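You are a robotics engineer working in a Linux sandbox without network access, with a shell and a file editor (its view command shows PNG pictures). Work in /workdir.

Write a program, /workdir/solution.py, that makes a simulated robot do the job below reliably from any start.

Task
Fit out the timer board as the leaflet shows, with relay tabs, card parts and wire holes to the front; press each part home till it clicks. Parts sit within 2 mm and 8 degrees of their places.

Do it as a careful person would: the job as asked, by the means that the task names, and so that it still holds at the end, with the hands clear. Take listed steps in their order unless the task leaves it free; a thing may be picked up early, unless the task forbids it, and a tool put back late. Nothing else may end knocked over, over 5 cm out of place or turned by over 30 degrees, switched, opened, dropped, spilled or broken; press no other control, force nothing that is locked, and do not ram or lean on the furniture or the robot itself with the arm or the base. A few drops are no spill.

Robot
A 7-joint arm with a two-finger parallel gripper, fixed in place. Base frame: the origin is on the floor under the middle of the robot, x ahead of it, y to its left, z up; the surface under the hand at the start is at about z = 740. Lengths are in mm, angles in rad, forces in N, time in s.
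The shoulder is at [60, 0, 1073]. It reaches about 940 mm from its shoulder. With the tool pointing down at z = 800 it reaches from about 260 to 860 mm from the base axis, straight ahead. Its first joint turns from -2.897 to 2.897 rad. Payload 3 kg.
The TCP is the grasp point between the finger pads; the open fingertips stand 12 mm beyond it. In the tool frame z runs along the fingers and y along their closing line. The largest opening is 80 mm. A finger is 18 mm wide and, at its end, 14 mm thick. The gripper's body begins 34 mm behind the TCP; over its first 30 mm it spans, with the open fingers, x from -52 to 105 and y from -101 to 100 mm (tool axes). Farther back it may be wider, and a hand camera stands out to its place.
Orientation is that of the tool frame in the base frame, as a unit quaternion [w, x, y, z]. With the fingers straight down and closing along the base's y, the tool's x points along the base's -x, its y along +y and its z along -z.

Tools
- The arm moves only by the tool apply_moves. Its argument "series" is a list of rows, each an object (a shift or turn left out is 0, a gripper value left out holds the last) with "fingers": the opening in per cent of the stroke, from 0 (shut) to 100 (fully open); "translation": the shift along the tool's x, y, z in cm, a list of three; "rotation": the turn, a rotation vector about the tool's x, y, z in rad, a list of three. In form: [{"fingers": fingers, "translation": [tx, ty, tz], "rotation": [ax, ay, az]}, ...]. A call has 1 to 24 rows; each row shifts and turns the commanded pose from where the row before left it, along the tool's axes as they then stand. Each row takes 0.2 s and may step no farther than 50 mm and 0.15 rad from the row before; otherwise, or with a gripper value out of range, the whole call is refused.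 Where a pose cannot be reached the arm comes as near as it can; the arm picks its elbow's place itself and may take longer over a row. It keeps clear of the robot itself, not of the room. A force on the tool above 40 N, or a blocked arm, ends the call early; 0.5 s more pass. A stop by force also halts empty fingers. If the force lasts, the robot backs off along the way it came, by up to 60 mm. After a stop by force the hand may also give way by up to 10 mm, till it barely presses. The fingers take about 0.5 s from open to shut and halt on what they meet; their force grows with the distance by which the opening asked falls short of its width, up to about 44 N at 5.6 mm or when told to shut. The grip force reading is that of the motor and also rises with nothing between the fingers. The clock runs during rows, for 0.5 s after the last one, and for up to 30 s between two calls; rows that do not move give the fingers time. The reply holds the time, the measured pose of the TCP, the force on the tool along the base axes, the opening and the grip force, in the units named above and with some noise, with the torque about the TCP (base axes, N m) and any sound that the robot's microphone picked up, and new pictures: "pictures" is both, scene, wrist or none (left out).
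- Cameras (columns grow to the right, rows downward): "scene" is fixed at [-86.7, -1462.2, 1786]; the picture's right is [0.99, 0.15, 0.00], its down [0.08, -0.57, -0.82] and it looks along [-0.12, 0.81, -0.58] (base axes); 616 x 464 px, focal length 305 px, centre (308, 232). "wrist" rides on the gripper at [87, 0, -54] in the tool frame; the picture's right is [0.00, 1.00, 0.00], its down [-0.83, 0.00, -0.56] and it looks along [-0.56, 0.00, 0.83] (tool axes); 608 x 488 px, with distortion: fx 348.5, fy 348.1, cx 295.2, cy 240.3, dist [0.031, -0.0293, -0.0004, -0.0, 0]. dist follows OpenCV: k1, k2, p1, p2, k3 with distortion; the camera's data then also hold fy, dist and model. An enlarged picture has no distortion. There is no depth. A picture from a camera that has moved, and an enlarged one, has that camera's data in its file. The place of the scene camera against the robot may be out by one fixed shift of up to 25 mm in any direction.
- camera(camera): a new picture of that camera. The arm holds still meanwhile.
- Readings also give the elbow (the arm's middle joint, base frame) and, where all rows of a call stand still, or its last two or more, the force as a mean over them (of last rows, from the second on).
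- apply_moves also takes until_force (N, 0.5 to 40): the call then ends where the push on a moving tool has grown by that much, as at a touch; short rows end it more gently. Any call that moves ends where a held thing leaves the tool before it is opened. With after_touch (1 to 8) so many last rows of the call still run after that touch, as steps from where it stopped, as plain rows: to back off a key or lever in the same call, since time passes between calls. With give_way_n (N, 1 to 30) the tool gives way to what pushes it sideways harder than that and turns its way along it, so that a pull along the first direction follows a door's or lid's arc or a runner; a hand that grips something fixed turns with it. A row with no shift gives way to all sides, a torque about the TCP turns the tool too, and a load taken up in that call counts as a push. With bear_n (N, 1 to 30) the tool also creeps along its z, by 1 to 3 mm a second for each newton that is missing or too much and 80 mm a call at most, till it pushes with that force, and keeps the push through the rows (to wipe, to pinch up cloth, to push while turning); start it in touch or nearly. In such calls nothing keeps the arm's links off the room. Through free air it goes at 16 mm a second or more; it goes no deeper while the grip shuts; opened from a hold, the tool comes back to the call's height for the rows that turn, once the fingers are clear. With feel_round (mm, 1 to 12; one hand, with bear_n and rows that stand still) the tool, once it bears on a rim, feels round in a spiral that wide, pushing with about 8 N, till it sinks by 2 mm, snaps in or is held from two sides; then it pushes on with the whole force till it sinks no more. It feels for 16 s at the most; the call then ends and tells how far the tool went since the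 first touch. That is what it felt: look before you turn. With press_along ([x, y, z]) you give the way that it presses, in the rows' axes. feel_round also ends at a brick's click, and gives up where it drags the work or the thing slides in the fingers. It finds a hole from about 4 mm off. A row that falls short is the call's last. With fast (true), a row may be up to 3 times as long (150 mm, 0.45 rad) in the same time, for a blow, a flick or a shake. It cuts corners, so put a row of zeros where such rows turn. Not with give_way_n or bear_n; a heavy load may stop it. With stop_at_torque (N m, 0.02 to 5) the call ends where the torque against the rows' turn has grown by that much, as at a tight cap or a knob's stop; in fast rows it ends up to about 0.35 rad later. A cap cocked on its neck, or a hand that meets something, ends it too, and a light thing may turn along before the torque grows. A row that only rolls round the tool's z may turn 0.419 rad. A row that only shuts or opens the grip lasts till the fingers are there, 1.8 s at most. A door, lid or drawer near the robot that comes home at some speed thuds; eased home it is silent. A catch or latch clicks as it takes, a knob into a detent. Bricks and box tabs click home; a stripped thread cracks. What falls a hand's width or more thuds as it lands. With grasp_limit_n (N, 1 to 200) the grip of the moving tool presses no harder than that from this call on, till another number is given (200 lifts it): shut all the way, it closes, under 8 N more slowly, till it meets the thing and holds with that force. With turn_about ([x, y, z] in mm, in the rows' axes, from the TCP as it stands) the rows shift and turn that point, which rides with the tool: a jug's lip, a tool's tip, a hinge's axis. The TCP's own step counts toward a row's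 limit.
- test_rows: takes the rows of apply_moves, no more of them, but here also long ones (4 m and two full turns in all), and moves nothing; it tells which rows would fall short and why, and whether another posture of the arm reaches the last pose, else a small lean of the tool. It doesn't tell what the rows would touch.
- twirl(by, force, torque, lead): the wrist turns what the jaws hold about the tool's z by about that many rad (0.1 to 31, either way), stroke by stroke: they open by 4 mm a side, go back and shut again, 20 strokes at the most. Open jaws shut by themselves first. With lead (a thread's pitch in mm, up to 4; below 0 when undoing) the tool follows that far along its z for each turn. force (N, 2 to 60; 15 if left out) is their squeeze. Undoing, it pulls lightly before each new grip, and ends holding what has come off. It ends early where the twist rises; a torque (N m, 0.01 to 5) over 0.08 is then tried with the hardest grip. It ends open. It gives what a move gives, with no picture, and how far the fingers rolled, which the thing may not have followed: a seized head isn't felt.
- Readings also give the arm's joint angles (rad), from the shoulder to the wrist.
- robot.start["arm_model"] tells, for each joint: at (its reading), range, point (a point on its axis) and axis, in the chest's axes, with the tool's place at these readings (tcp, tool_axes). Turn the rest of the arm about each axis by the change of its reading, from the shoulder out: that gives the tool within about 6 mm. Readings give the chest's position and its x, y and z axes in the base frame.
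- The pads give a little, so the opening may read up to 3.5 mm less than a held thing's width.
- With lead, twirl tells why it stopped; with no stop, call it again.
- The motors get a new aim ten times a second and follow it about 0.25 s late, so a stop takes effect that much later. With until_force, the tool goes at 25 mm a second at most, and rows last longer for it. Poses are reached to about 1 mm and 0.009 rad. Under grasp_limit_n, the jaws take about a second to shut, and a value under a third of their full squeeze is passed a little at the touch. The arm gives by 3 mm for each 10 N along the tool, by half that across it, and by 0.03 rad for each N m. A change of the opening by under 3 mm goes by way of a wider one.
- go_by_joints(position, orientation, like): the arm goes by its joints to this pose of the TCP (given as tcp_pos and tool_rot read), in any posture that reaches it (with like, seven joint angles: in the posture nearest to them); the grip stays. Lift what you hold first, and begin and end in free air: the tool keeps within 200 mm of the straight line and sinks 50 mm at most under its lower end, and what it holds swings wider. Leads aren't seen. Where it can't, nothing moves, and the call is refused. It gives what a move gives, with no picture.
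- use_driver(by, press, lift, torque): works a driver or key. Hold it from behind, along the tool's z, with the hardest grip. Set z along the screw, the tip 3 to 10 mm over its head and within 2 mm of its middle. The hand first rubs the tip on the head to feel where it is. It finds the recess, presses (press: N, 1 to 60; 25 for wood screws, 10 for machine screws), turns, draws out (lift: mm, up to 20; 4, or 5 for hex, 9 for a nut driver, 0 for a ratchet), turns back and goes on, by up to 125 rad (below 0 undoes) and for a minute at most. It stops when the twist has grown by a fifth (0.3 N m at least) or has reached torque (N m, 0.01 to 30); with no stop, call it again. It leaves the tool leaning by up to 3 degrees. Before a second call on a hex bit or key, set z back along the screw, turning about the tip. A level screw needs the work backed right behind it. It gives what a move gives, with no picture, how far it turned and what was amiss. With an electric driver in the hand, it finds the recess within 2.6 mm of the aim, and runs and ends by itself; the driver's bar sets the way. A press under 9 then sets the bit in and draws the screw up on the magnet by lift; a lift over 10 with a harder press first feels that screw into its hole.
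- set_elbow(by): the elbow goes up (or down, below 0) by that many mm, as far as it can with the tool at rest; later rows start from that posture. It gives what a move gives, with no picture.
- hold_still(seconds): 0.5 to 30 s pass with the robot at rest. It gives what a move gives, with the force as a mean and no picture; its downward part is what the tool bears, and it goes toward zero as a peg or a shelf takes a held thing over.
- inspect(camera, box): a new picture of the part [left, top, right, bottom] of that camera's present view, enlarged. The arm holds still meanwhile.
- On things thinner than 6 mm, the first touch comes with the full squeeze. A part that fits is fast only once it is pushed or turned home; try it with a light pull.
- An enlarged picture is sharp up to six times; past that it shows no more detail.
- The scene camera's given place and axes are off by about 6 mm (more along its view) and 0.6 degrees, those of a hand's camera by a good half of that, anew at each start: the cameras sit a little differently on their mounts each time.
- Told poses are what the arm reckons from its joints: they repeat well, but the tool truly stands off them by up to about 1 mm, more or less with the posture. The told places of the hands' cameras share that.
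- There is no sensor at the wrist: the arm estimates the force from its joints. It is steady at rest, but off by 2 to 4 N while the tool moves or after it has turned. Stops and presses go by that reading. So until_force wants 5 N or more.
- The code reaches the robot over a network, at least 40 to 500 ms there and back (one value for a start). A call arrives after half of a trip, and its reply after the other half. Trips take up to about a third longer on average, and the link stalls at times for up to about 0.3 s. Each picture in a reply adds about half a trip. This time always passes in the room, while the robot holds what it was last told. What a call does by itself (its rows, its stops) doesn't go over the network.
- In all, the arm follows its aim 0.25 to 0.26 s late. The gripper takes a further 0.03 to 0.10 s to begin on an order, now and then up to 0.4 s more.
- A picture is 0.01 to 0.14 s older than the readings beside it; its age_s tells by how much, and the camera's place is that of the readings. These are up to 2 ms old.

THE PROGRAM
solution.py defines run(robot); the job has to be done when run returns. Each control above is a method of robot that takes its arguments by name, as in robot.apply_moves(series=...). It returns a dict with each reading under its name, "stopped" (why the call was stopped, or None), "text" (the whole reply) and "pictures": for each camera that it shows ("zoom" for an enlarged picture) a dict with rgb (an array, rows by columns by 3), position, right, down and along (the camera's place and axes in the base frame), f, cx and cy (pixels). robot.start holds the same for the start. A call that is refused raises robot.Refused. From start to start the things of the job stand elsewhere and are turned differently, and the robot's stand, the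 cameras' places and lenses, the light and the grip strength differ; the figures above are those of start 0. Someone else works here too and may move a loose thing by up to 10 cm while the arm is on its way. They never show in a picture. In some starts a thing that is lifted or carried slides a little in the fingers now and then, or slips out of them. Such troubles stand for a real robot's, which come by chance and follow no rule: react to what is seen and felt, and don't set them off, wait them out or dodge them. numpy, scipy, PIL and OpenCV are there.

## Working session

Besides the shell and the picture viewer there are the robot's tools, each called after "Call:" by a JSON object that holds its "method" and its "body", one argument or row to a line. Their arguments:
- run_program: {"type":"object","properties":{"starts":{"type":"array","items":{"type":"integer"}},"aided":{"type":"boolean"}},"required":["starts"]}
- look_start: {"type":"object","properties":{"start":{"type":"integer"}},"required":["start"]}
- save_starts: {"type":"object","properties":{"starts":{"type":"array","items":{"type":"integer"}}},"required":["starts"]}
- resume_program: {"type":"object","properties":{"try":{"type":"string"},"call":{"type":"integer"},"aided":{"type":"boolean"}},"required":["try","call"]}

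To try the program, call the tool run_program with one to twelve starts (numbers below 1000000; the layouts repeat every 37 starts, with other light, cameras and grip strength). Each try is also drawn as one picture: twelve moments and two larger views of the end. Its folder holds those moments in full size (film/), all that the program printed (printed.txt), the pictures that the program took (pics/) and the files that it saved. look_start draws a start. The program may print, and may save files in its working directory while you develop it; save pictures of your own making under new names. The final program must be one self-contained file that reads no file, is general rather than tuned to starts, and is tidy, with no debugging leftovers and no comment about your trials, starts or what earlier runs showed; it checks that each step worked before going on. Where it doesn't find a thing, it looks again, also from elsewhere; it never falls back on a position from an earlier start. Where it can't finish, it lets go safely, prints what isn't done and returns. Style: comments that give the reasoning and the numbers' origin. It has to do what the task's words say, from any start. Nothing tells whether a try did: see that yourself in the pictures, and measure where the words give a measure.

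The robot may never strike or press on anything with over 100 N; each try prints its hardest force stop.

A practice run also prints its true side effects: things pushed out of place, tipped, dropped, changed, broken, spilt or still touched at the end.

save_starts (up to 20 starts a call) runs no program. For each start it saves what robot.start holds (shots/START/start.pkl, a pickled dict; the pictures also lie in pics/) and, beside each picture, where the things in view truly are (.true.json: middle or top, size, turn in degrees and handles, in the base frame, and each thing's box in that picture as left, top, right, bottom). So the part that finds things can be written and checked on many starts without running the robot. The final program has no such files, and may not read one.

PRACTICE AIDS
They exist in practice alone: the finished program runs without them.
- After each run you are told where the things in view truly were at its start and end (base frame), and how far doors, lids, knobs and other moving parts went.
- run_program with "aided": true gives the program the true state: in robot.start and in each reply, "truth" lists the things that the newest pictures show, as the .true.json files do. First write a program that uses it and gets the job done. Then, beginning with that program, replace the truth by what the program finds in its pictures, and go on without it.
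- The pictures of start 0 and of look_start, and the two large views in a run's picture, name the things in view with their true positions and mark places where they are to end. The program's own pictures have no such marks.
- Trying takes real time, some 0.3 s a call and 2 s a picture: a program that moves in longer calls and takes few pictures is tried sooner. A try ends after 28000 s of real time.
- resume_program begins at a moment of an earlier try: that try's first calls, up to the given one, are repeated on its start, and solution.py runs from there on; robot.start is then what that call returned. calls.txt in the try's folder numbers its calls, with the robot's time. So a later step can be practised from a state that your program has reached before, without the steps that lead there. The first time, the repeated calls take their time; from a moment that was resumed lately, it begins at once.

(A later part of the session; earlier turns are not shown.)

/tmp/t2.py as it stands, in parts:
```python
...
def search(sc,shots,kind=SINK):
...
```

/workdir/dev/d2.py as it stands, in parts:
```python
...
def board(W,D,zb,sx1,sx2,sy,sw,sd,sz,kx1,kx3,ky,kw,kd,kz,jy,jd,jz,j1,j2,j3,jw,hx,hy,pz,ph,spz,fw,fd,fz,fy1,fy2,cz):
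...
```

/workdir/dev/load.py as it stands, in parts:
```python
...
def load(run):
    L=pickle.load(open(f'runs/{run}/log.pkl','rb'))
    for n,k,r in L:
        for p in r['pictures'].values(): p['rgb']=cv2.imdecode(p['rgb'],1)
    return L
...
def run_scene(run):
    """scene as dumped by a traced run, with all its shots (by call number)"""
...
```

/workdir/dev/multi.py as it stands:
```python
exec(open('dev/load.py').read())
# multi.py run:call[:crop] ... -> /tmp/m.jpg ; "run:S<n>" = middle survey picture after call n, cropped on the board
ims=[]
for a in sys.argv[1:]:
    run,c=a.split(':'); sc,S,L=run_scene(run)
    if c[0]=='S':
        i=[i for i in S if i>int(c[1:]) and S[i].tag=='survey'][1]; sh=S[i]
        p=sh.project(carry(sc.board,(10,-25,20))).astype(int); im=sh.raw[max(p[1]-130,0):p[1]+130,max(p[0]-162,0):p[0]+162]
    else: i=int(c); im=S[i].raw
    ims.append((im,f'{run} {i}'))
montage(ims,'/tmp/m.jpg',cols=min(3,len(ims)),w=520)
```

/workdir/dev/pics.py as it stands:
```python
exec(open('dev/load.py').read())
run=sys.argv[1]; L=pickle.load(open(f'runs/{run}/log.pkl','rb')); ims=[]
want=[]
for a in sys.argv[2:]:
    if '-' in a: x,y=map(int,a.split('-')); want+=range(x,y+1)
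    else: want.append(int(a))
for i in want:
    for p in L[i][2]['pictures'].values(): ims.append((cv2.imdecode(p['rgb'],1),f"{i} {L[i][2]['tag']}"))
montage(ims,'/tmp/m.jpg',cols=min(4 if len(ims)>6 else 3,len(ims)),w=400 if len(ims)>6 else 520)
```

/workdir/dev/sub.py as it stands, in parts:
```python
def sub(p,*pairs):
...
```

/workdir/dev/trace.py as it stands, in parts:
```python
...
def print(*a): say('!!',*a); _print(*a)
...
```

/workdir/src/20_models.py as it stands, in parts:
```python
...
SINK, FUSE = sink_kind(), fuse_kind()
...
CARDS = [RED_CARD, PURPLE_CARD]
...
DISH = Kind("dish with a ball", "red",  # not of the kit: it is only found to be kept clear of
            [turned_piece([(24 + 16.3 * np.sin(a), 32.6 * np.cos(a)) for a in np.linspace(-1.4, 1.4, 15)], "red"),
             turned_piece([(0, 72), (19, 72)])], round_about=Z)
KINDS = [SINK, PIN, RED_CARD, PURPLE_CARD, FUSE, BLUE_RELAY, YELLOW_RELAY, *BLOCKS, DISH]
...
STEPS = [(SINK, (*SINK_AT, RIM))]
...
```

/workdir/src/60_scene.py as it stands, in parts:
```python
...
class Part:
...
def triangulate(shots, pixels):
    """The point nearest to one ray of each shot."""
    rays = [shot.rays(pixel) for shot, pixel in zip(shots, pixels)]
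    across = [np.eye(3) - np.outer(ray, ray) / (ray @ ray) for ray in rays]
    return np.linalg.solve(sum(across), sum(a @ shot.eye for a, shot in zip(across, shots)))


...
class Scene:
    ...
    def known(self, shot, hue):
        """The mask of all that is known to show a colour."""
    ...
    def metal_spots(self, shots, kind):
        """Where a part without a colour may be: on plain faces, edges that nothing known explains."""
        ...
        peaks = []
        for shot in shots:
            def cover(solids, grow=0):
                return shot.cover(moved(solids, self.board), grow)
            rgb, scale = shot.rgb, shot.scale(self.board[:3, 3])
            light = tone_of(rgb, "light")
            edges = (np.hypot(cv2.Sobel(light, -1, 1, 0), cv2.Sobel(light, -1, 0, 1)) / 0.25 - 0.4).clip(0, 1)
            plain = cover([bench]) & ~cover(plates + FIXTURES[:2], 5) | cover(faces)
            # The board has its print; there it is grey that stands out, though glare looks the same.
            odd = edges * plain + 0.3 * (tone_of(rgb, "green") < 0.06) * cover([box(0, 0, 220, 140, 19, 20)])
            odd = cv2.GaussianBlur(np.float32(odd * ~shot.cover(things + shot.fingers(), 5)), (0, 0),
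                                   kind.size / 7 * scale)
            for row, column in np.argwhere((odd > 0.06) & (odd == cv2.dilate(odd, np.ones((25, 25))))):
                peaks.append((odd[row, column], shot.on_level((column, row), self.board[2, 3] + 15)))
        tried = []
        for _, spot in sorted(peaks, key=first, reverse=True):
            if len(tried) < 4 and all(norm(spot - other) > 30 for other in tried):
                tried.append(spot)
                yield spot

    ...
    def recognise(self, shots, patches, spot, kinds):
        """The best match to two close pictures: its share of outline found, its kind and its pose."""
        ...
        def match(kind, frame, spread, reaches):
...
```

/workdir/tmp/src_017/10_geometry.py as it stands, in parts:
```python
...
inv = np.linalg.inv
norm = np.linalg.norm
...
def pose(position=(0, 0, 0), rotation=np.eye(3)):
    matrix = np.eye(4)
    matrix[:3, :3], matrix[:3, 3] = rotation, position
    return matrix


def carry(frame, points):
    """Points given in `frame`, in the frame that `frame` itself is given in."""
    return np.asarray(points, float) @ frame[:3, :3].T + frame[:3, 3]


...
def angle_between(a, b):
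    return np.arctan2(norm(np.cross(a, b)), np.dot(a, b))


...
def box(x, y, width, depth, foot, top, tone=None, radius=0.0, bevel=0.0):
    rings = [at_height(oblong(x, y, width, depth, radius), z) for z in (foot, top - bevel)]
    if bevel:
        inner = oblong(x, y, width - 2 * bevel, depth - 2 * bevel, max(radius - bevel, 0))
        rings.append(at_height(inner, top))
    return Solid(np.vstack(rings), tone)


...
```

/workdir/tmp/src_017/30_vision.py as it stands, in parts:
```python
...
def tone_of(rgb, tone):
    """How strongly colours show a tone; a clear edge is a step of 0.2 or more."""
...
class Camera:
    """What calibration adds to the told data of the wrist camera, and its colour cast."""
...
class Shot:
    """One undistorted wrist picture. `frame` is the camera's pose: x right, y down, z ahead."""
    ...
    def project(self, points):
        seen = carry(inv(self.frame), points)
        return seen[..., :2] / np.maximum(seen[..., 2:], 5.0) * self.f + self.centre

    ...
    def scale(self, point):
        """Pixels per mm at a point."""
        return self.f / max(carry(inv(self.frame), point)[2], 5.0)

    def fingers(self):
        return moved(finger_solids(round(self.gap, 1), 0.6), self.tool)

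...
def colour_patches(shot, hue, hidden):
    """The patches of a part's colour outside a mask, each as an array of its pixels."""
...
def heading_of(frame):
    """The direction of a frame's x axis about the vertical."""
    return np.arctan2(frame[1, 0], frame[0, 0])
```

View /tmp/m1.jpg

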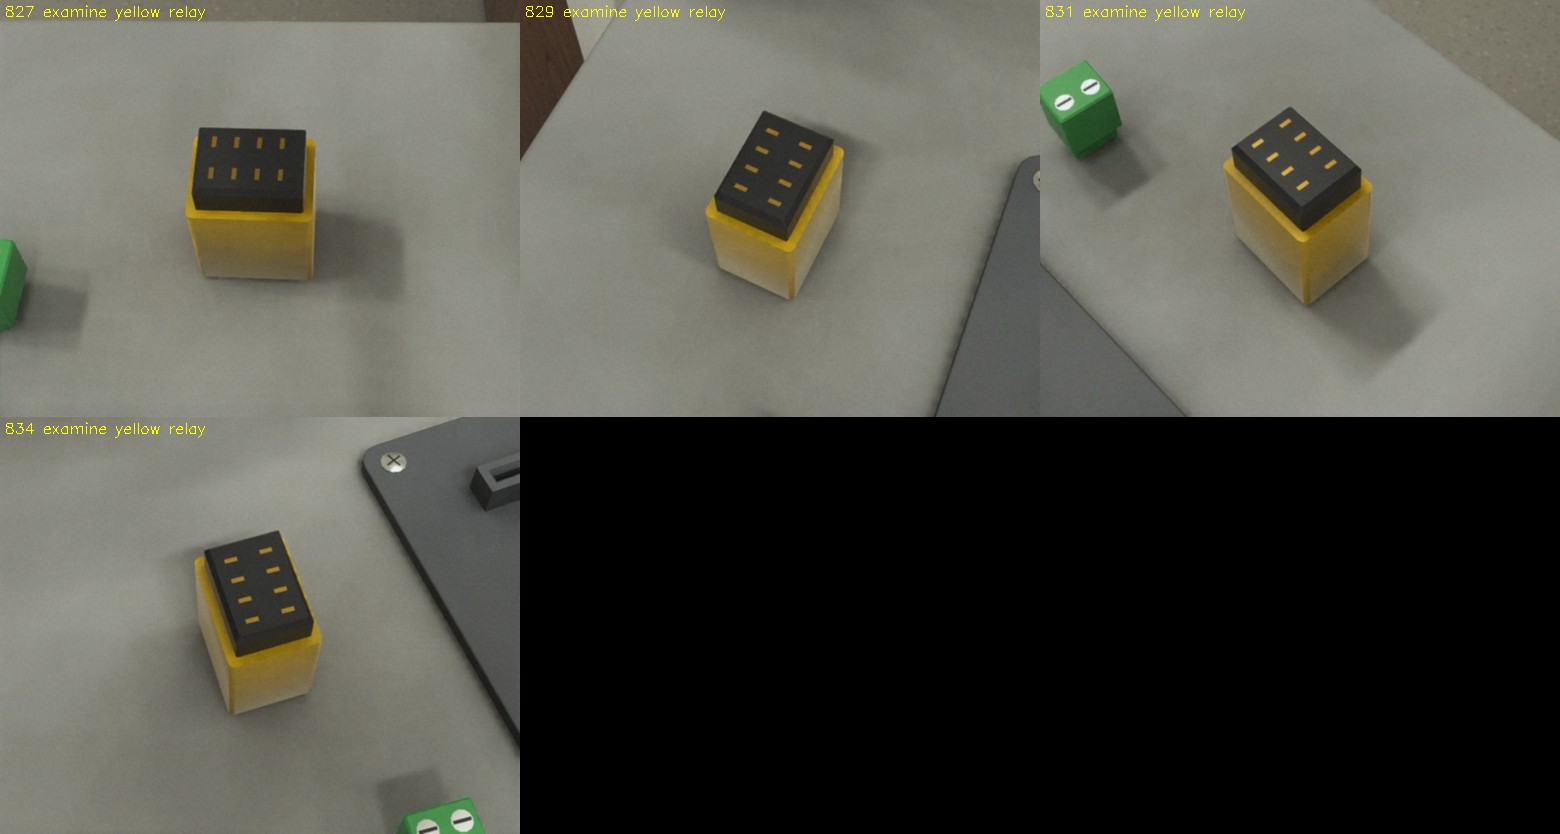

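View /tmp/m2.jpg

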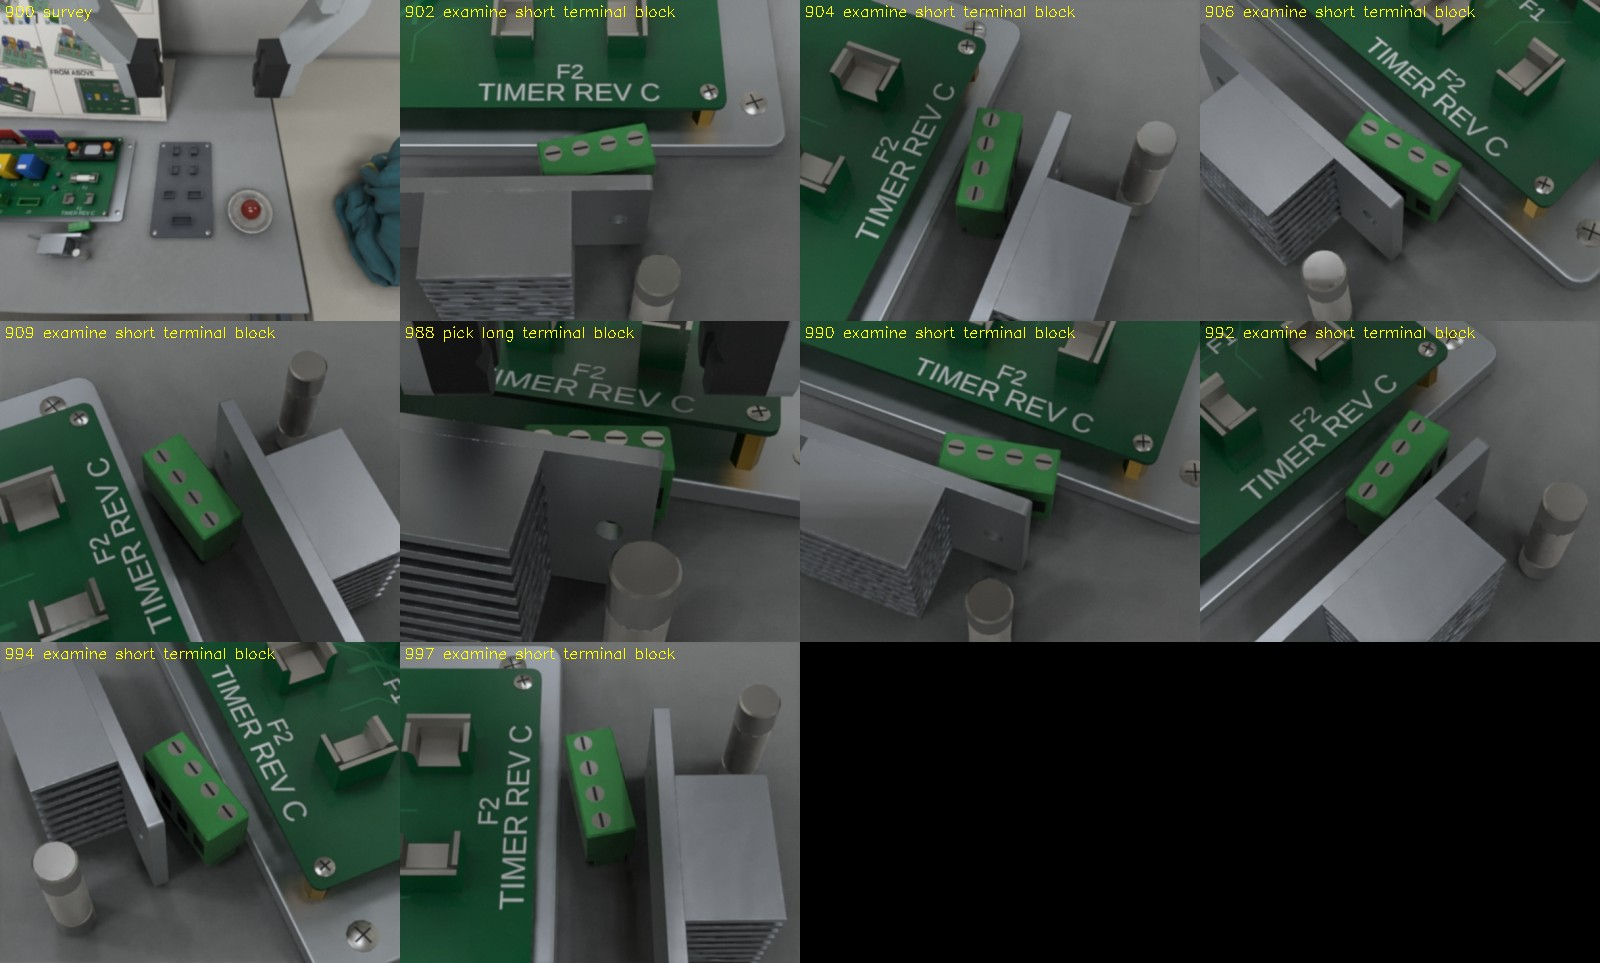

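```bash
cd /workdir && ./py dev/pics.py 020_start10 707-710 777-819; cat dev/plantest.py | head -50; ./py -c "
exec(open('dev/load.py').read())
L=pickle.load(open('runs/020_start22/log.pkl','rb'))
for i in range(834,842): print(i,np.array(L[i][2]['joint angles']).round(2),L[i][2]['tcp_pos'],L[i][2]['text'][:230].replace('\n',' | ') if i>=838 else '')
print(L[0][2]['arm_model']['range'])
"
```

```text
exec(open('dev/load.py').read())
class R: pass
def truth_scene(s):
    r=R(); r.start=pickle.load(open(f'shots/{s}/start.pkl','rb')); a=Arm(r)
    t=json.load(open(f'shots/{s}/pics/000_scene.true.json'))['things']+json.load(open(f'shots/{s}/pics/000_wrist.true.json'))['things']
    T=list({(x['name'],tuple(x['centre'])):x for x in t}.values())
    c=[x for x in T if 'red disp' in x['name']][0]; board=pose((*c['centre'][:2],740),turn(Z*np.radians(c['yaw'])))@pose((235,6,0))
    sc=Scene.__new__(Scene); sc.arm=a; sc.parts=[]; sc.held=None; sc.mishaps=[]; sc.board=board; sc.leaflet=board@pose((0,125,0))
    for x in T:
        if x['name']=='leaflet': sc.leaflet=pose((*x['centre'][:2],740),turn(Z*np.radians(x['yaw'])))@pose((0,-94,0))
        k=[k for k in KINDS if k.name.split()[0] in x['name'] and k.name.split()[-1] in x['name'] or (k is DISH and 'ball' in x['name'])]
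        if not k: continue
        k=k[0]; Rm=turn(Z*np.radians(x['yaw'])); tilt=x.get('tilt',0)
        if k is FUSE: F=board@pose(min(FUSE_NESTS,key=lambda n:norm(carry(board,n)-x['centre'])))
        elif 'card' in k.name: F=board@pose(CARD_NESTS[k is PURPLE_CARD],turn(.06*X))
        else:
            if k is not DISH and tilt>3: Rm=Rm@turn(np.radians(tilt)*(Y if k is BLOCKS[1] and s==7 or tilt<30 else X))
            F=pose(x['centre'],Rm)@pose(-k.middle); F[2,3]+=x['foot_top_z'][0]-carry(F,k.corners)[:,2].min() if k is not DISH else 740-F[2,3]
        sc.parts.append(Part(k,levelled(k,F)))
    return snap(sc)
def snap(sc):
    for p in sc.parts:
        if sc.is_stuck(p): x,y,_=carry(inv(sc.board)@p.frame,17*Z); p.frame=sc.board@pose((x,y,STUCK_FOOT))
    return sc
def desc(sc,F): G=inv(sc.board)@F; return f"{G[:3,3].round()} tilt {np.degrees(angle_between(G[:3,2],Z)):.0f}"
def lean(F): return round(np.degrees(angle_between(F[:3,2],-Z)))
def simulate(sc,s,verbose=False):
    job=Job.__new__(Job); job.scene=sc; job.arm=sc.arm; sc.survey=lambda a:[]; sc.take_stock=lambda s:None
    steps=list(STEPS); t0=time.time()
    while steps:
        kind=steps[0][0]
        for n in range(8):
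            t=time.time(); job.surveys=4
            if not sc.loose(kind): print(s,kind.name,'absent') if hasattr(sc,'real') else 0; break
            was=[desc(sc,p.frame) for p in sc.loose(kind)]
            m=job.next_move(steps)
            if m is None: print(s,kind.name,was,'FAIL',round(time.time()-t),flush=True); sc.parts.remove(sc.loose(kind)[0]); break
            part=m.part
            if verbose or m.route is not None or m.grip.cost>.7 or not m.final or time.time()-t>8: print(s,f'[{kind.name}]' if kind is not part.kind else '',part.kind.name,desc(sc,part.frame),'->','home' if m.final else desc(sc,m.end),'ROUGH'*m.grip.rough+(f'SLIDE {len(m.route)} {carry(inv(sc.board),m.route[-1]).round()}' if m.route is not None else ''),f'own {m.grip.cost:.1f} leans',lean(m.start@m.grip.tool),lean(m.end@m.grip.tool),m.grip.tool[:3,3].round(1),f'{time.time()-t:.0f}s',flush=True)
            part.frame=m.end
            if m.final: part.seated=True; break
            if part.kind is PIN and part.frame[2,2]>.9: part.frame=shifted(part.frame,-4*Z)
            part.frame=levelled(part.kind,part.frame); part.stays_free=False
        else: print(s,kind.name,'LOOP')
        steps.pop(0)
    print(s,'total',round(time.time()-t0))
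def real_scene(f):
    d=pickle.load(open(f,'rb')); r=R(); r.start=pickle.load(open('shots/0/start.pkl','rb'))
    sc=Scene.__new__(Scene); sc.arm=Arm(r); sc.held=None; sc.mishaps=[]; sc.board=d['board']; sc.leaflet=d['leaflet']; sc.real=1
    sc.parts=[Part([k for k in KINDS if k.name==n][0],F) for n,F in d['parts']]
834 [ 2.39  1.16 -0.87  1.91  2.61  0.03 -1.33] [212.6, 566.1, 769.9] 
835 [ 2.41  1.2  -0.87  1.91  2.56  0.06 -1.23] [213.0, 566.2, 758.8] 
836 [ 2.41  1.21 -0.87  1.91  2.56  0.06 -1.23] [213.0, 566.3, 757.8] 
837 [ 2.41  1.12 -0.88  1.95  2.5   0.04 -1.24] [212.6, 566.1, 787.8] 
838 [ 2.35  1.06 -0.85  1.91  2.73 -0.01 -1.54] [212.9, 565.9, 787.6] clock: 1835.4 | tcp_pos: [212.9, 565.9, 787.6] | tool_rot: [0.356, -0.353, 0.853, 0.146] | force: [0.0, -1.3, -0.6] | torque: [0.25, -0.08, 0.09] | finger_gap: 36.7 | grip_force: 0.0 | joint angles: [2.347, 1.065, -0.853, 1.909, 2.726, -0.007, 
839 [ 1.48  0.69 -0.07  1.62  2.84 -0.57 -2.27] [210.2, 562.4, 852.2] clock: 1837.6 | tcp_pos: [210.2, 562.4, 852.2] | tool_rot: [0.16, -0.376, 0.91, 0.067] | force: [0.7, 2.1, 0.7] | torque: [-0.2, 0.08, 0.01] | finger_gap: 36.7 | grip_force: 0.0 | joint angles: [1.478, 0.693, -0.073, 1.62, 2.845, -0.569, -2.267
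840 [ 1.46  0.69 -0.06  1.62  2.85 -0.57 -2.29] [211.6, 562.1, 854.3] clock: 1838.7 | tcp_pos: [211.6, 562.1, 854.3] | tool_rot: [0.156, -0.378, 0.91, 0.068] | force: [0.3, 1.3, 0.9] | torque: [-0.13, 0.06, -0.08] | finger_gap: 36.7 | grip_force: 0.0 | joint angles: [1.457, 0.689, -0.058, 1.616, 2.848, -0.574, -2
841 [ 1.42  0.66 -0.04  1.64  2.85 -0.57 -2.31] [220.8, 554.6, 858.7] clock: 1839.8 | tcp_pos: [220.8, 554.6, 858.7] | tool_rot: [0.152, -0.379, 0.91, 0.068] | force: [-0.2, 1.6, 0.4] | torque: [-0.17, 0.0, -0.06] | finger_gap: 36.7 | grip_force: 0.1 | joint angles: [1.422, 0.665, -0.04, 1.641, 2.85, -0.572, -2.3
[[-2.86234, 2.86234], [-1.72788, 1.72788], [-2.86234, 2.86234], [0.10472, 3.03687], [-2.86234, 2.86234], [-0.57596, 3.12414], [-3.64774, 2.07694]]
```

View /tmp/m.jpg

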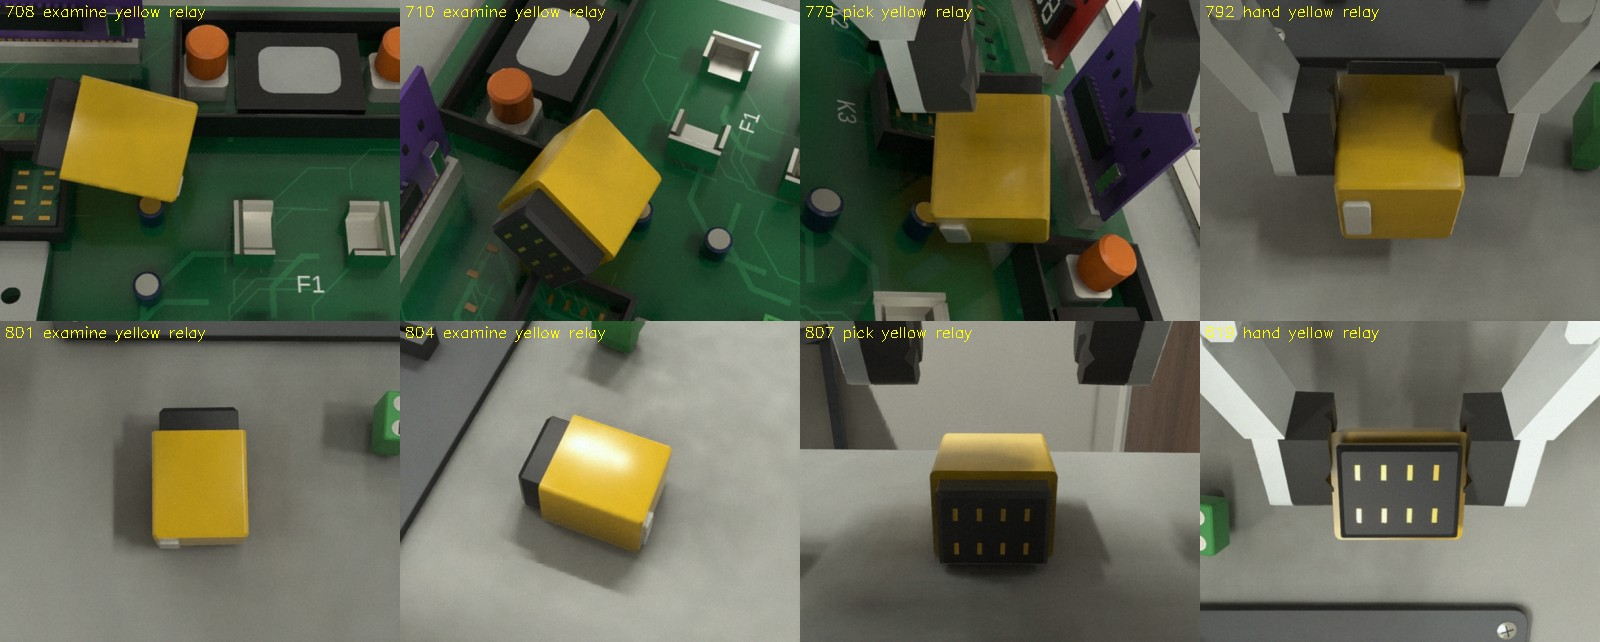

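```bash
cd /workdir && ls dev; ls runs | sed 's/_.*//' | uniq -c | tr '\n' ' '; cat dev/sub.py; cat py; grep -h "examine" runs/01[5-9]*/trace.txt runs/020*/trace.txt | grep -E "relay" | grep -v "tilt [0-9] *$" | cut -c1-130 | head -50
```

```text
ba.py
base.py
calls.py
collect.py
d1.py
d2.py
d3.py
dimfit.py
drop.py
exp1.py
exp2.py
exp3.py
hand.py
handtest.py
load.py
mc.py
mm.py
moves.py
multi.py
ortho.py
pics.py
plantest.py
rec.py
rectest.py
sheet.py
show.py
snaps.py
stuck.py
sub.py
sum.py
t1.py
trace.py
why.py
why2.py
      1 002       1 004       1 005       1 006       4 007       1 008       1 009       2 010       6 011      12 012       1 013       1 014       1 015      10 016      12 017      12 018      12 019      10 020 def sub(p,*pairs):
    p='/workdir/src/'+p; s=open(p).read()
    for a,b in pairs:
        if isinstance(a,tuple):
            i=s.index(a[0]); j=s.index(a[1],i) if a[1] else len(s); s=s[:i]+b+s[j:]
        else:
            assert a in s,a
            s=s.replace(a,b)
    open(p,'w').write(s)
#!/bin/bash
ulimit -v 2600000
export OMP_NUM_THREADS=1 OPENBLAS_NUM_THREADS=1
exec timeout ${T:-500} python3 "$@"
[287] examine yellow [0.7] yellow relay [-38.5 -57.5  26.6] yaw 92 tilt 26
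[321] examine yellow [0.58, 0.7] yellow relay [ -57.2 -124.7   14.1] yaw -93 tilt 90
[306] examine blue [0.75] blue relay [ -21.6 -130.8    9.1] yaw -146 tilt 87
[384] examine blue [0.72] blue relay [-321.6  -79.9   10.2] yaw 130 tilt 90
[262] examine blue [0.67] blue relay [ -63.6 -129.1    9.4] yaw 81 tilt 87
[302] examine blue [0.75] blue relay [-371.  -149.9   11.1] yaw 95 tilt 90
[287] examine blue [0.75] blue relay [-146.8 -113.3   12.3] yaw 81 tilt 80
[311] examine yellow [0.64] yellow relay [-26.2 -34.3  35.3] yaw -84 tilt 90
[332] examine yellow [0.62] yellow relay [   9.7 -109.1   11. ] yaw 110 tilt 90
[356] examine yellow [0.74] yellow relay [-324.5  -54.7   11.4] yaw -2 tilt 91
[710] examine yellow [0.65] yellow relay [-5.4 10.7 47.4] yaw -72 tilt 106
[804] examine yellow [0.7] yellow relay [-361.8   25.    11.6] yaw -18 tilt 89
[432] examine blue [0.69] blue relay [ -55.9 -103.5    6.9] yaw 2 tilt 38
[660] examine blue [0.57, 0.58, 0.64] blue relay [-274.6  -92.6   21.8] yaw -103 tilt 100
[691] examine blue [0.55, 0.72] blue relay [-275.1  -92.8   21.6] yaw -103 tilt 100
[726] examine blue [0.76] blue relay [-274.8  -92.8   21.4] yaw -103 tilt 100
[732] examine blue [0.82] blue relay [-274.9  -93.    21.9] yaw -104 tilt 100
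[750] examine blue [0.44, 0.46, 0.66] blue relay [-275.2  -92.7   21.6] yaw -103 tilt 100
[365] examine yellow [0.6, 0.56, 0.59] yellow relay [-30.4 -19.7  31.1] yaw 12 tilt 66
[412] examine blue [0.64] blue relay [ -37.5 -121.6   10.9] yaw 80 tilt 90
[251] examine blue [0.65] blue relay [ -52.9 -171.2   10.8] yaw 88 tilt 90
```

```bash
cd /workdir && cat dev/rectest.py; cat dev/collect.py | head -40
```

```text
exec(open('dev/load.py').read())
_ms=markings_seen; V=[]
def markings_seen(*a): v=_ms(*a); V.append(int(v)); return v
def desc(sc,F): G=inv(sc.board)@F; return f"{G[:3,3].round(1)} yaw {np.degrees(heading_of(G)):.0f} tilt {np.degrees(angle_between(G[:3,2],Z)):.0f}"
only=sys.argv[1].split(',')
for run in sys.argv[2:]:
    sc,S,L=run_scene(run); allp=sc.parts; last=int([l for l in open(f'runs/{run}/trace.txt') if 'bearings' in l][0].split(']')[0][1:])
    ids=[i for i in S if i<=last and (S[i].tag or '').startswith('examine')]
    for i,j in zip(ids,ids[1:]):
        if S[i].tag!=S[j].tag: continue
        k0=[k for k in KINDS if k.name==S[i].tag[8:]][0]; hue=k0.hue
        if hue not in only: continue
        spot=triangulate([S[i],S[j]],[S[n].size/2 for n in (i,j)])
        if max(norm(S[n].project(spot)-S[n].size/2) for n in (i,j))>8 or abs(spot[2]-sc.board[2,3]-22)>6: continue
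        sc.parts=[p for p in allp if norm(p.middle-spot)>25]
        P=[]
        for n in (i,j):
            near=[p for p in colour_patches(S[n],hue,sc.known(S[n],hue)) if len(p)/S[n].scale(spot)**2>35]
            if near: P.append(min(near,key=lambda p:norm(p.mean(0)-S[n].project(spot))))
        if len(P)<2: continue
        V.clear(); sh,k,F=sc.recognise([S[i],S[j]],P,spot,[k for k in KINDS if k.hue==hue])
        print(run,i,j,f'{sh:.2f}',k and k.name,k and desc(sc,F),V,flush=True)
def run(robot):
    robot=Recorder(robot)
    try: collect(robot)
    finally: robot.save()
def collect(robot):
    arm=Arm(robot); t=_time.process_time()
    board=find_board(arm); ahead=heading_of(board)+np.pi/2; survey=[]; close=[]; things={}
    def note():
        for x in robot.log[-1][2].get('truth',[]): things[(x['name'],tuple(np.round(np.array(x['centre'])/3)))]=x
    robot.tag='survey'
    for x in (-270,0,270):
        arm.go(viewing_pose(carry(board,(x,-35,0)),ahead,0.35,400),picture=True); survey.append(arm.shot); note()
    robot.tag='cal'
    for h,p,d in ((-1.3,0.35,240),(-0.7,-0.1,230),(0,0.5,220),(0,-0.3,240),(0.7,0.1,200),(1.5,0.35,240)):
        arm.go(viewing_pose(carry(board,(0,-5,25)),ahead+h,p,d),picture=True); close.append(arm.shot); note()
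    measure_colour_cast(arm.camera,survey,board)
    board=calibrate(arm.camera,survey+close,board)
    leaf=find_leaflet(survey,board); L=inv(board)@leaf
    print('mount',arm.camera.mount[:3,3].round(2),turn_vector(arm.camera.mount).round(4),round(arm.camera.lens,4),arm.camera.gains.round(2),'board',board[:3,3].round(2),np.degrees(heading_of(board)).round(2),'leaf',L[:2,3].round(),np.degrees(heading_of(L)).round(1),'cpu',round(_time.process_time()-t))
    T=[x for x in things.values() if any(k in x['name'] for k in('pin','term','sink','yellow'))]
    T.sort(key=lambda x:-carry(inv(board),x['centre'])[0])
    for i,x in enumerate(T):
        P=np.array(x['centre']); az=np.arctan2(P[1],P[0]); far=norm(P[:2])>800
        for j,h in enumerate((-0.6,0.6)[::1 if i%2 else -1]):
            robot.tag=None
            v=viewing_pose(P,(ahead+az)/2+h,-0.2 if far else 0,215)
            if arm.posture(v) is None: print('no posture',x); continue
            arm.go(v); robot.tag=('close',i,j,x); arm.zoom(P,110 if 'sink' in x['name'] else 80)
    print(len(T),'things', arm.reply['joint angles'])
```

```bash
cd /workdir && rm -rf tmp/src_020 && cp -r src tmp/src_020 && cat > dev/cases.py <<'E'
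# collects examine pairs of traced runs into small files: cases/<run>_<call>.pkl
exec(open('dev/load.py').read())
import re
os.makedirs('cases',exist_ok=True)
KN={k.name:k for k in KINDS}
for run in sys.argv[1:]:
    sc,S,L=run_scene(run); lines=open(f'runs/{run}/trace.txt').read().split('\n'); prev=0; seated=[]; parts=list(sc.parts); cur=None
    for l in lines:
        m=re.match(r'\[(\d+)\] (.*)',l)
        if not m: continue
        n,t=int(m[1]),m[2]
        if t.startswith('MOVE'): cur=t[5:t.index(' own')]
        if 'HOME' in t:
            k=KN[cur]; free=[(kk,s) for kk,s in STEPS if kk is k and (kk.name,s) not in seated]; seated.append((k.name,free[0][1]))
        if t.startswith('examine'):
            ids=[i for i in S if prev<i<=n and (S[i].tag or '').startswith('examine')]
            if len(ids)>=2:
                spot=triangulate([S[i] for i in ids],[S[i].size/2 for i in ids])
                shots=[S[i] for i in ids]
                for s in shots: s.raw=cv2.imencode('.png',s.raw)[1] if s.raw.ndim==3 else s.raw
                first_=not any('bearings' in x for x in lines[:lines.index(l)])
                pickle.dump(dict(run=run,ids=ids,line=t,spot=spot,shots=[s.__dict__|{'camera':s.camera.__dict__} for s in shots],board=sc.board,leaflet=sc.leaflet,seated=list(seated),first=first_,
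                    parts=[(p.kind.name,p.frame) for p in parts if first_ or p.kind is DISH or p.kind in CARDS and p.kind.name not in dict(seated)]),open(f'cases/{run}_{n}.pkl','wb'))
        prev=n
E
df -h . | tail -1; T=570 ./py dev/cases.py $(cd runs; ls -d 020_* 019_*) ; ls cases | wc -l; du -sh cases
```

```text
/dev/vda        252G  6.5G   75G   8% /
803
614M	cases
```

```bash
cd /workdir && T=570 ./py dev/cases.py $(cd runs; ls -d 018_* 017_*) ; cat > dev/rt.py <<'E'
# rt.py [SRC=dir] out.pkl regex : recognise on saved cases whose trace line matches
import pickle,glob,sys,os,re,time
for _f in sorted(glob.glob(os.environ.get('SRC','src')+'/[1-9]*.py')): exec(compile(open(_f).read(),_f,'exec'))
np.set_printoptions(suppress=True,linewidth=170,precision=1)
KN={k.name:k for k in KINDS}
_ms=markings_seen; V=[]
def markings_seen(*a): v=_ms(*a); V.append(int(v)); return v
def load_case(f):
    c=pickle.load(open(f,'rb')); shots=[]
    for d in c['shots']:
        s=Shot.__new__(Shot); s.__dict__=dict(d); s.camera=Camera(); s.camera.__dict__=d['camera']; s.raw=cv2.imdecode(d['raw'],1); shots.append(s)
    sc=Scene.__new__(Scene); sc.held=None; sc.mishaps=[]; sc.board=c['board']; sc.leaflet=c['leaflet']
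    sc.parts=[Part(KN[n],F) for n,F in c['parts']]; sc.parts=[p for p in sc.parts if norm((p.middle-c['spot'])[:2])>25]
    sc.parts+=[Part(KN[n],sc.board@pose(s)) for n,s in c['seated']]
    return c,sc,shots
def desc(sc,F): G=inv(sc.board)@F; return f"{G[:3,3]} yaw {np.degrees(heading_of(G)):.0f} tilt {np.degrees(angle_between(G[:3,2],Z)):.0f}"
def run_case(f):
    c,sc,shots=load_case(f); spot=c['spot']; k0=KN[shots[0].tag[8:]]; hue=k0.hue; kinds=[k for k in KINDS if k is k0 or hue and k.hue==hue]
    S,P,out,best=[],[],[],(0,None,None); V.clear(); t=time.time()
    for s in shots:
        if hue:
            near=[p for p in colour_patches(s,hue,sc.known(s,hue)) if len(p)/s.scale(spot)**2>35]
            if not near: continue
            P.append(min(near,key=lambda p:norm(p.mean(0)-s.project(spot))))
        S.append(s)
        if len(S)>1:
            r=sc.recognise(S[-2:],P[-2:],spot,kinds); out.append(round(float(r[0]),2)); best=max(best,r,key=first)
            if best[0]>.62: break
    return dict(out=out,share=best[0],kind=best[1] and best[1].name,frame=best[2],desc=best[1] and desc(sc,best[2]),votes=list(V),t=time.time()-t,line=c['line'])
def index():
    if not os.path.exists('cases.idx') or len(pickle.load(open('cases.idx','rb')))!=len(glob.glob('cases/*')):
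        pickle.dump({f:pickle.load(open(f,'rb'))['line'] for f in sorted(glob.glob('cases/*'))},open('cases.idx','wb'))
    return pickle.load(open('cases.idx','rb'))
if __name__=='__main__':
    R={}; fs=[f for f,l in index().items() if re.search(sys.argv[2],f+' '+l)]
    for f in fs[::int(os.environ.get('STEP',1))]:
        R[f]=r=run_case(f)
        if os.environ.get('V'): print(f[6:-4],r['out'],r['kind'],r['desc'],r['votes'],f"{r['t']:.1f}s",'| was',r['line'][8:],flush=True)
    pickle.dump(R,open(sys.argv[1],'wb')); print(len(R),'cases',round(sum(r['t'] for r in R.values())),'s')
E
cat > dev/rtdiff.py <<'E'
import pickle,sys,numpy as np
A,B=(pickle.load(open(f,'rb')) for f in sys.argv[1:3]); d=[]
for f in A:
    if f not in B: continue
    a,b=A[f],B[f]; ok=[x['share']>=.45 for x in(a,b)]
    if all(ok):
        G=np.linalg.inv(a['frame'])@b['frame']; d.append(b['share']-a['share'])
        ang=np.degrees(np.arccos(np.clip(G[2,2] if 'pin' in a['kind'] or 'dish' in a['kind'] else abs(G[0,0]) if a['kind'] in('fuse','heat sink') else (np.trace(G[:3,:3])-1)/2,-1,1)))
        if a['kind']==b['kind'] and ang<3 and (np.linalg.norm(G[:3,3])<1 or a['kind']=='fuse') and abs(d[-1])<.1: continue
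    elif not any(ok): continue
    print(f[6:-4],a['out'],a['kind'],a['desc'],'=>',b['out'],b['kind'] if b['kind']!=a['kind'] else '',b['desc'],b['votes'])
print(len(d),'both found; share change',np.percentile(d,[0,10,50,90,100]).round(2),'time',round(sum(x['t'] for x in A.values())),round(sum(x['t'] for x in B.values())))
E
./py -c "
exec(open('dev/rt.py').read().split('if __name__')[0])
I=index()
import collections
print(collections.Counter((l.split()[1],'NOTHING' in l) for l in I.values()))"
```

```text
Counter({('lime', False): 215, ('heat', True): 206, ('lime', True): 138, ('orange', False): 127, ('blue', False): 123, ('fuse', False): 102, ('red', False): 92, ('fuse', True): 79, ('yellow', False): 63, ('heat', False): 59, ('purple', False): 53, ('orange', True): 27, ('yellow', True): 7, ('blue', True): 1})
```

```bash
cd /workdir && mkdir -p tmp/rt && (SRC=tmp/src_020 T=3000 ./py dev/rt.py tmp/rt/old_relay.pkl "examine (blue|yellow)" > tmp/rt/a.txt 2>&1; SRC=tmp/src_020 T=3000 ./py dev/rt.py tmp/rt/old_metal.pkl "examine (heat|fuse)" >> tmp/rt/a.txt 2>&1) &
cd /workdir && (SRC=tmp/src_020 T=3000 ./py dev/rt.py tmp/rt/old_rest.pkl "examine (lime|orange|red|purple)" > tmp/rt/b.txt 2>&1) &
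cd /workdir; grep -h "held thing left" runs/01[2-9]*/trace.txt runs/020*/trace.txt | sed 's/.*!! //; s/:.*//' | sort | uniq -c; ./py dev/multi.py 020_start28:S60 020_start10:S97 020_start11:S78 020_start20:S121 020_start22:S80 020_start20:S896; grep -n DROPPED runs/020_start28/trace.txt
```

```text
      7 blue relay
      3 heat sink
      2 long terminal block
      3 push pin
      1 yellow relay
18:[82] DROPPED heat sink [ 94.4 -68.6  75.5]
73:[368] DROPPED yellow relay [  -2.9 -125.4   90.8]
95:[473] DROPPED medium terminal block [121.   39.7 108.5]bash: tmp/rt/b.txt: No such file or directory
```

View /tmp/m.jpg

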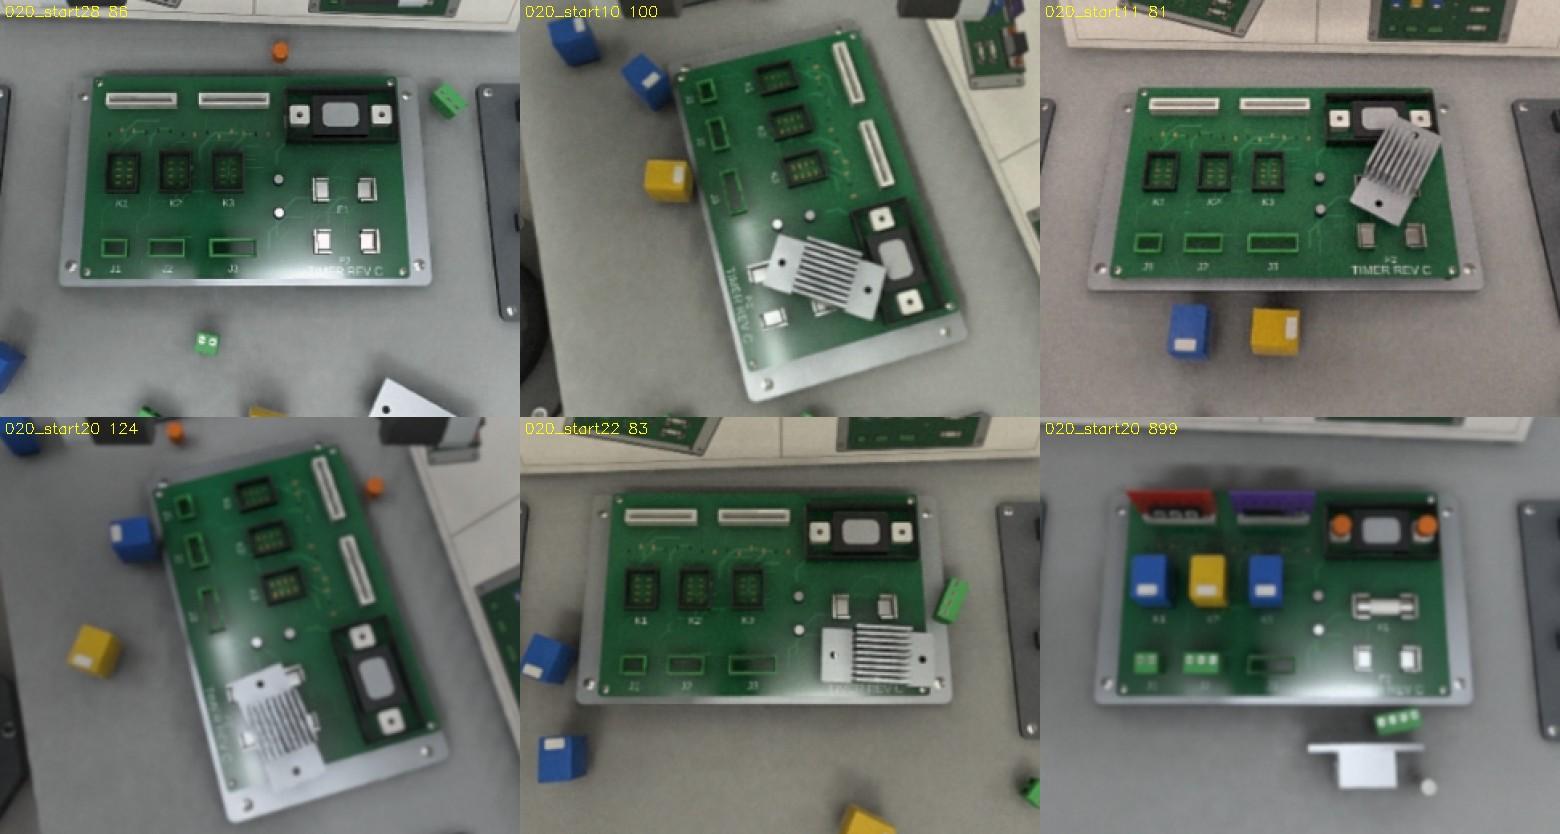

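```bash
cd /workdir && (SRC=tmp/src_020 T=3000 ./py dev/rt.py tmp/rt/old_rest.pkl "examine (lime|orange|red|purple)" > tmp/rt/b.txt 2>&1 &) ; cat > dev/spots.py <<'E'
# rank of the true place among metal_spots candidates, on survey pictures after a drop and at the start
exec(open('dev/load.py').read())
import re
def surveys(S,after):
    ids=[i for i in S if i>after and S[i].tag=='survey']; out=[]
    while ids:
        g=[i for i in ids[:3] if i-ids[0]<8]; out.append(g); ids=ids[len(g):]
    return out
def ranks(sc,shots,true):
    sp=list(sc.metal_spots(shots,SINK)); d=[norm((carry(inv(sc.board),s)-true)[:2]) for s in sp]
    return next((f'{i}({x:.0f})' for i,x in enumerate(d) if x<25),'-')+f'/{len(sp)}'
for run,after,true,n in (('020_start10',97,(62,-12,0),4),('020_start11',78,(78,10,0),4),('020_start20',121,(82,-30,0),4),('020_start22',80,(80,-50,0),4),('020_start28',82,(100,-165,0),4),('020_start20',896,(58,-118,0),2)):
    sc,S,L=run_scene(run); sc.parts=[p for p in sc.parts if p.kind is not SINK]
    if after>800: sc.parts=[p for p in sc.parts if p.kind is DISH]+[Part(k,sc.board@pose(s)) for k,s in STEPS[1:]]
    print(run,[ranks(sc,[S[i] for i in g],np.array(true)) for g in surveys(S,after)[:n]],flush=True)
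out=[]
for run in sys.argv[1:]:
    sc,S,L=run_scene(run); p=[p for p in sc.parts if p.kind is SINK]
    if p: sc.parts.remove(p[0]); out.append(run[9:]+':'+ranks(sc,[S[i] for i in surveys(S,0)[0]],carry(inv(sc.board),p[0].middle)))
print(' '.join(out))
E
./py dev/spots.py $(cd runs; ls -d 019_* 018_*)
```

```text
020_start10 ['-/4', '-/4', '-/4', '-/4']
020_start11 ['-/4', '-/4', '-/4', '-/4']
020_start20 ['-/4', '-/4', '-/4', '-/4']
020_start22 ['-/4', '-/4', '-/4', '-/4']
020_start28 ['1(19)/4', '1(20)/4', '1(20)/4', '0(19)/4']
020_start20 ['0(20)/4', '0(24)/4']
24:0(0)/4 25:0(1)/4 26:0(4)/4 27:0(2)/4 28:0(4)/4 29:0(3)/4 30:0(1)/4 32:0(2)/4 33:0(1)/4 34:0(0)/4 36:0(6)/4 5:0(2)/4 1:0(1)/4 12:0(0)/4 17:0(4)/4 18:0(3)/4 21:0(1)/4 24:0(1)/4 27:0(2)/4 30:0(2)/4 34:0(2)/4 4:0(20)/4 6:0(5)/4 8:0(2)/4
```

```bash
cd /workdir && cat > /tmp/e.py <<'E'
exec(open('/workdir/dev/sub.py').read())
sub('60_scene.py',
(('''            # The board has its print;''','''            for row, column in np.argwhere'''),
'''            # The board has its print; there it is grey that stands out, though glare looks the same.
            grey = (tone_of(rgb, "green") < 0.06) & cover([box(0, 0, 220, 140, 19, 20)])
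            odd = sum(weight * ~shot.cover(things + shot.fingers(), grow)
                      for weight, grow in ((edges * plain, 5), (0.5 * grey, 1)))
            odd = cv2.GaussianBlur(np.float32(odd), (0, 0), kind.size / 7 * scale)
'''),
('if len(tried) < 4 and','if len(tried) < 6 and'))
E
python3 /tmp/e.py; ./py dev/spots.py $(cd runs; ls -d 019_* 018_*)
```

```text
020_start10 ['0(17)/6', '1(23)/6', '1(18)/6', '1(21)/6']
020_start11 ['0(6)/6', '0(7)/6', '1(8)/6', '0(6)/6']
020_start20 ['0(11)/6', '0(9)/6', '0(12)/6', '0(7)/6']
020_start22 ['0(11)/6', '0(11)/6', '0(13)/6', '0(15)/6']
020_start28 ['1(19)/6', '1(20)/6', '1(20)/6', '0(19)/6']
020_start20 ['0(20)/6', '0(24)/6']
24:0(0)/6 25:0(1)/6 26:0(4)/6 27:0(2)/6 28:0(4)/6 29:0(3)/6 30:0(1)/6 32:0(2)/6 33:0(1)/6 34:0(0)/6 36:0(6)/6 5:0(2)/6 1:0(1)/6 12:0(0)/6 17:0(4)/6 18:0(3)/6 21:0(1)/6 24:0(1)/6 27:0(2)/6 30:0(2)/6 34:0(2)/6 4:0(20)/6 6:0(5)/6 8:0(2)/6
```

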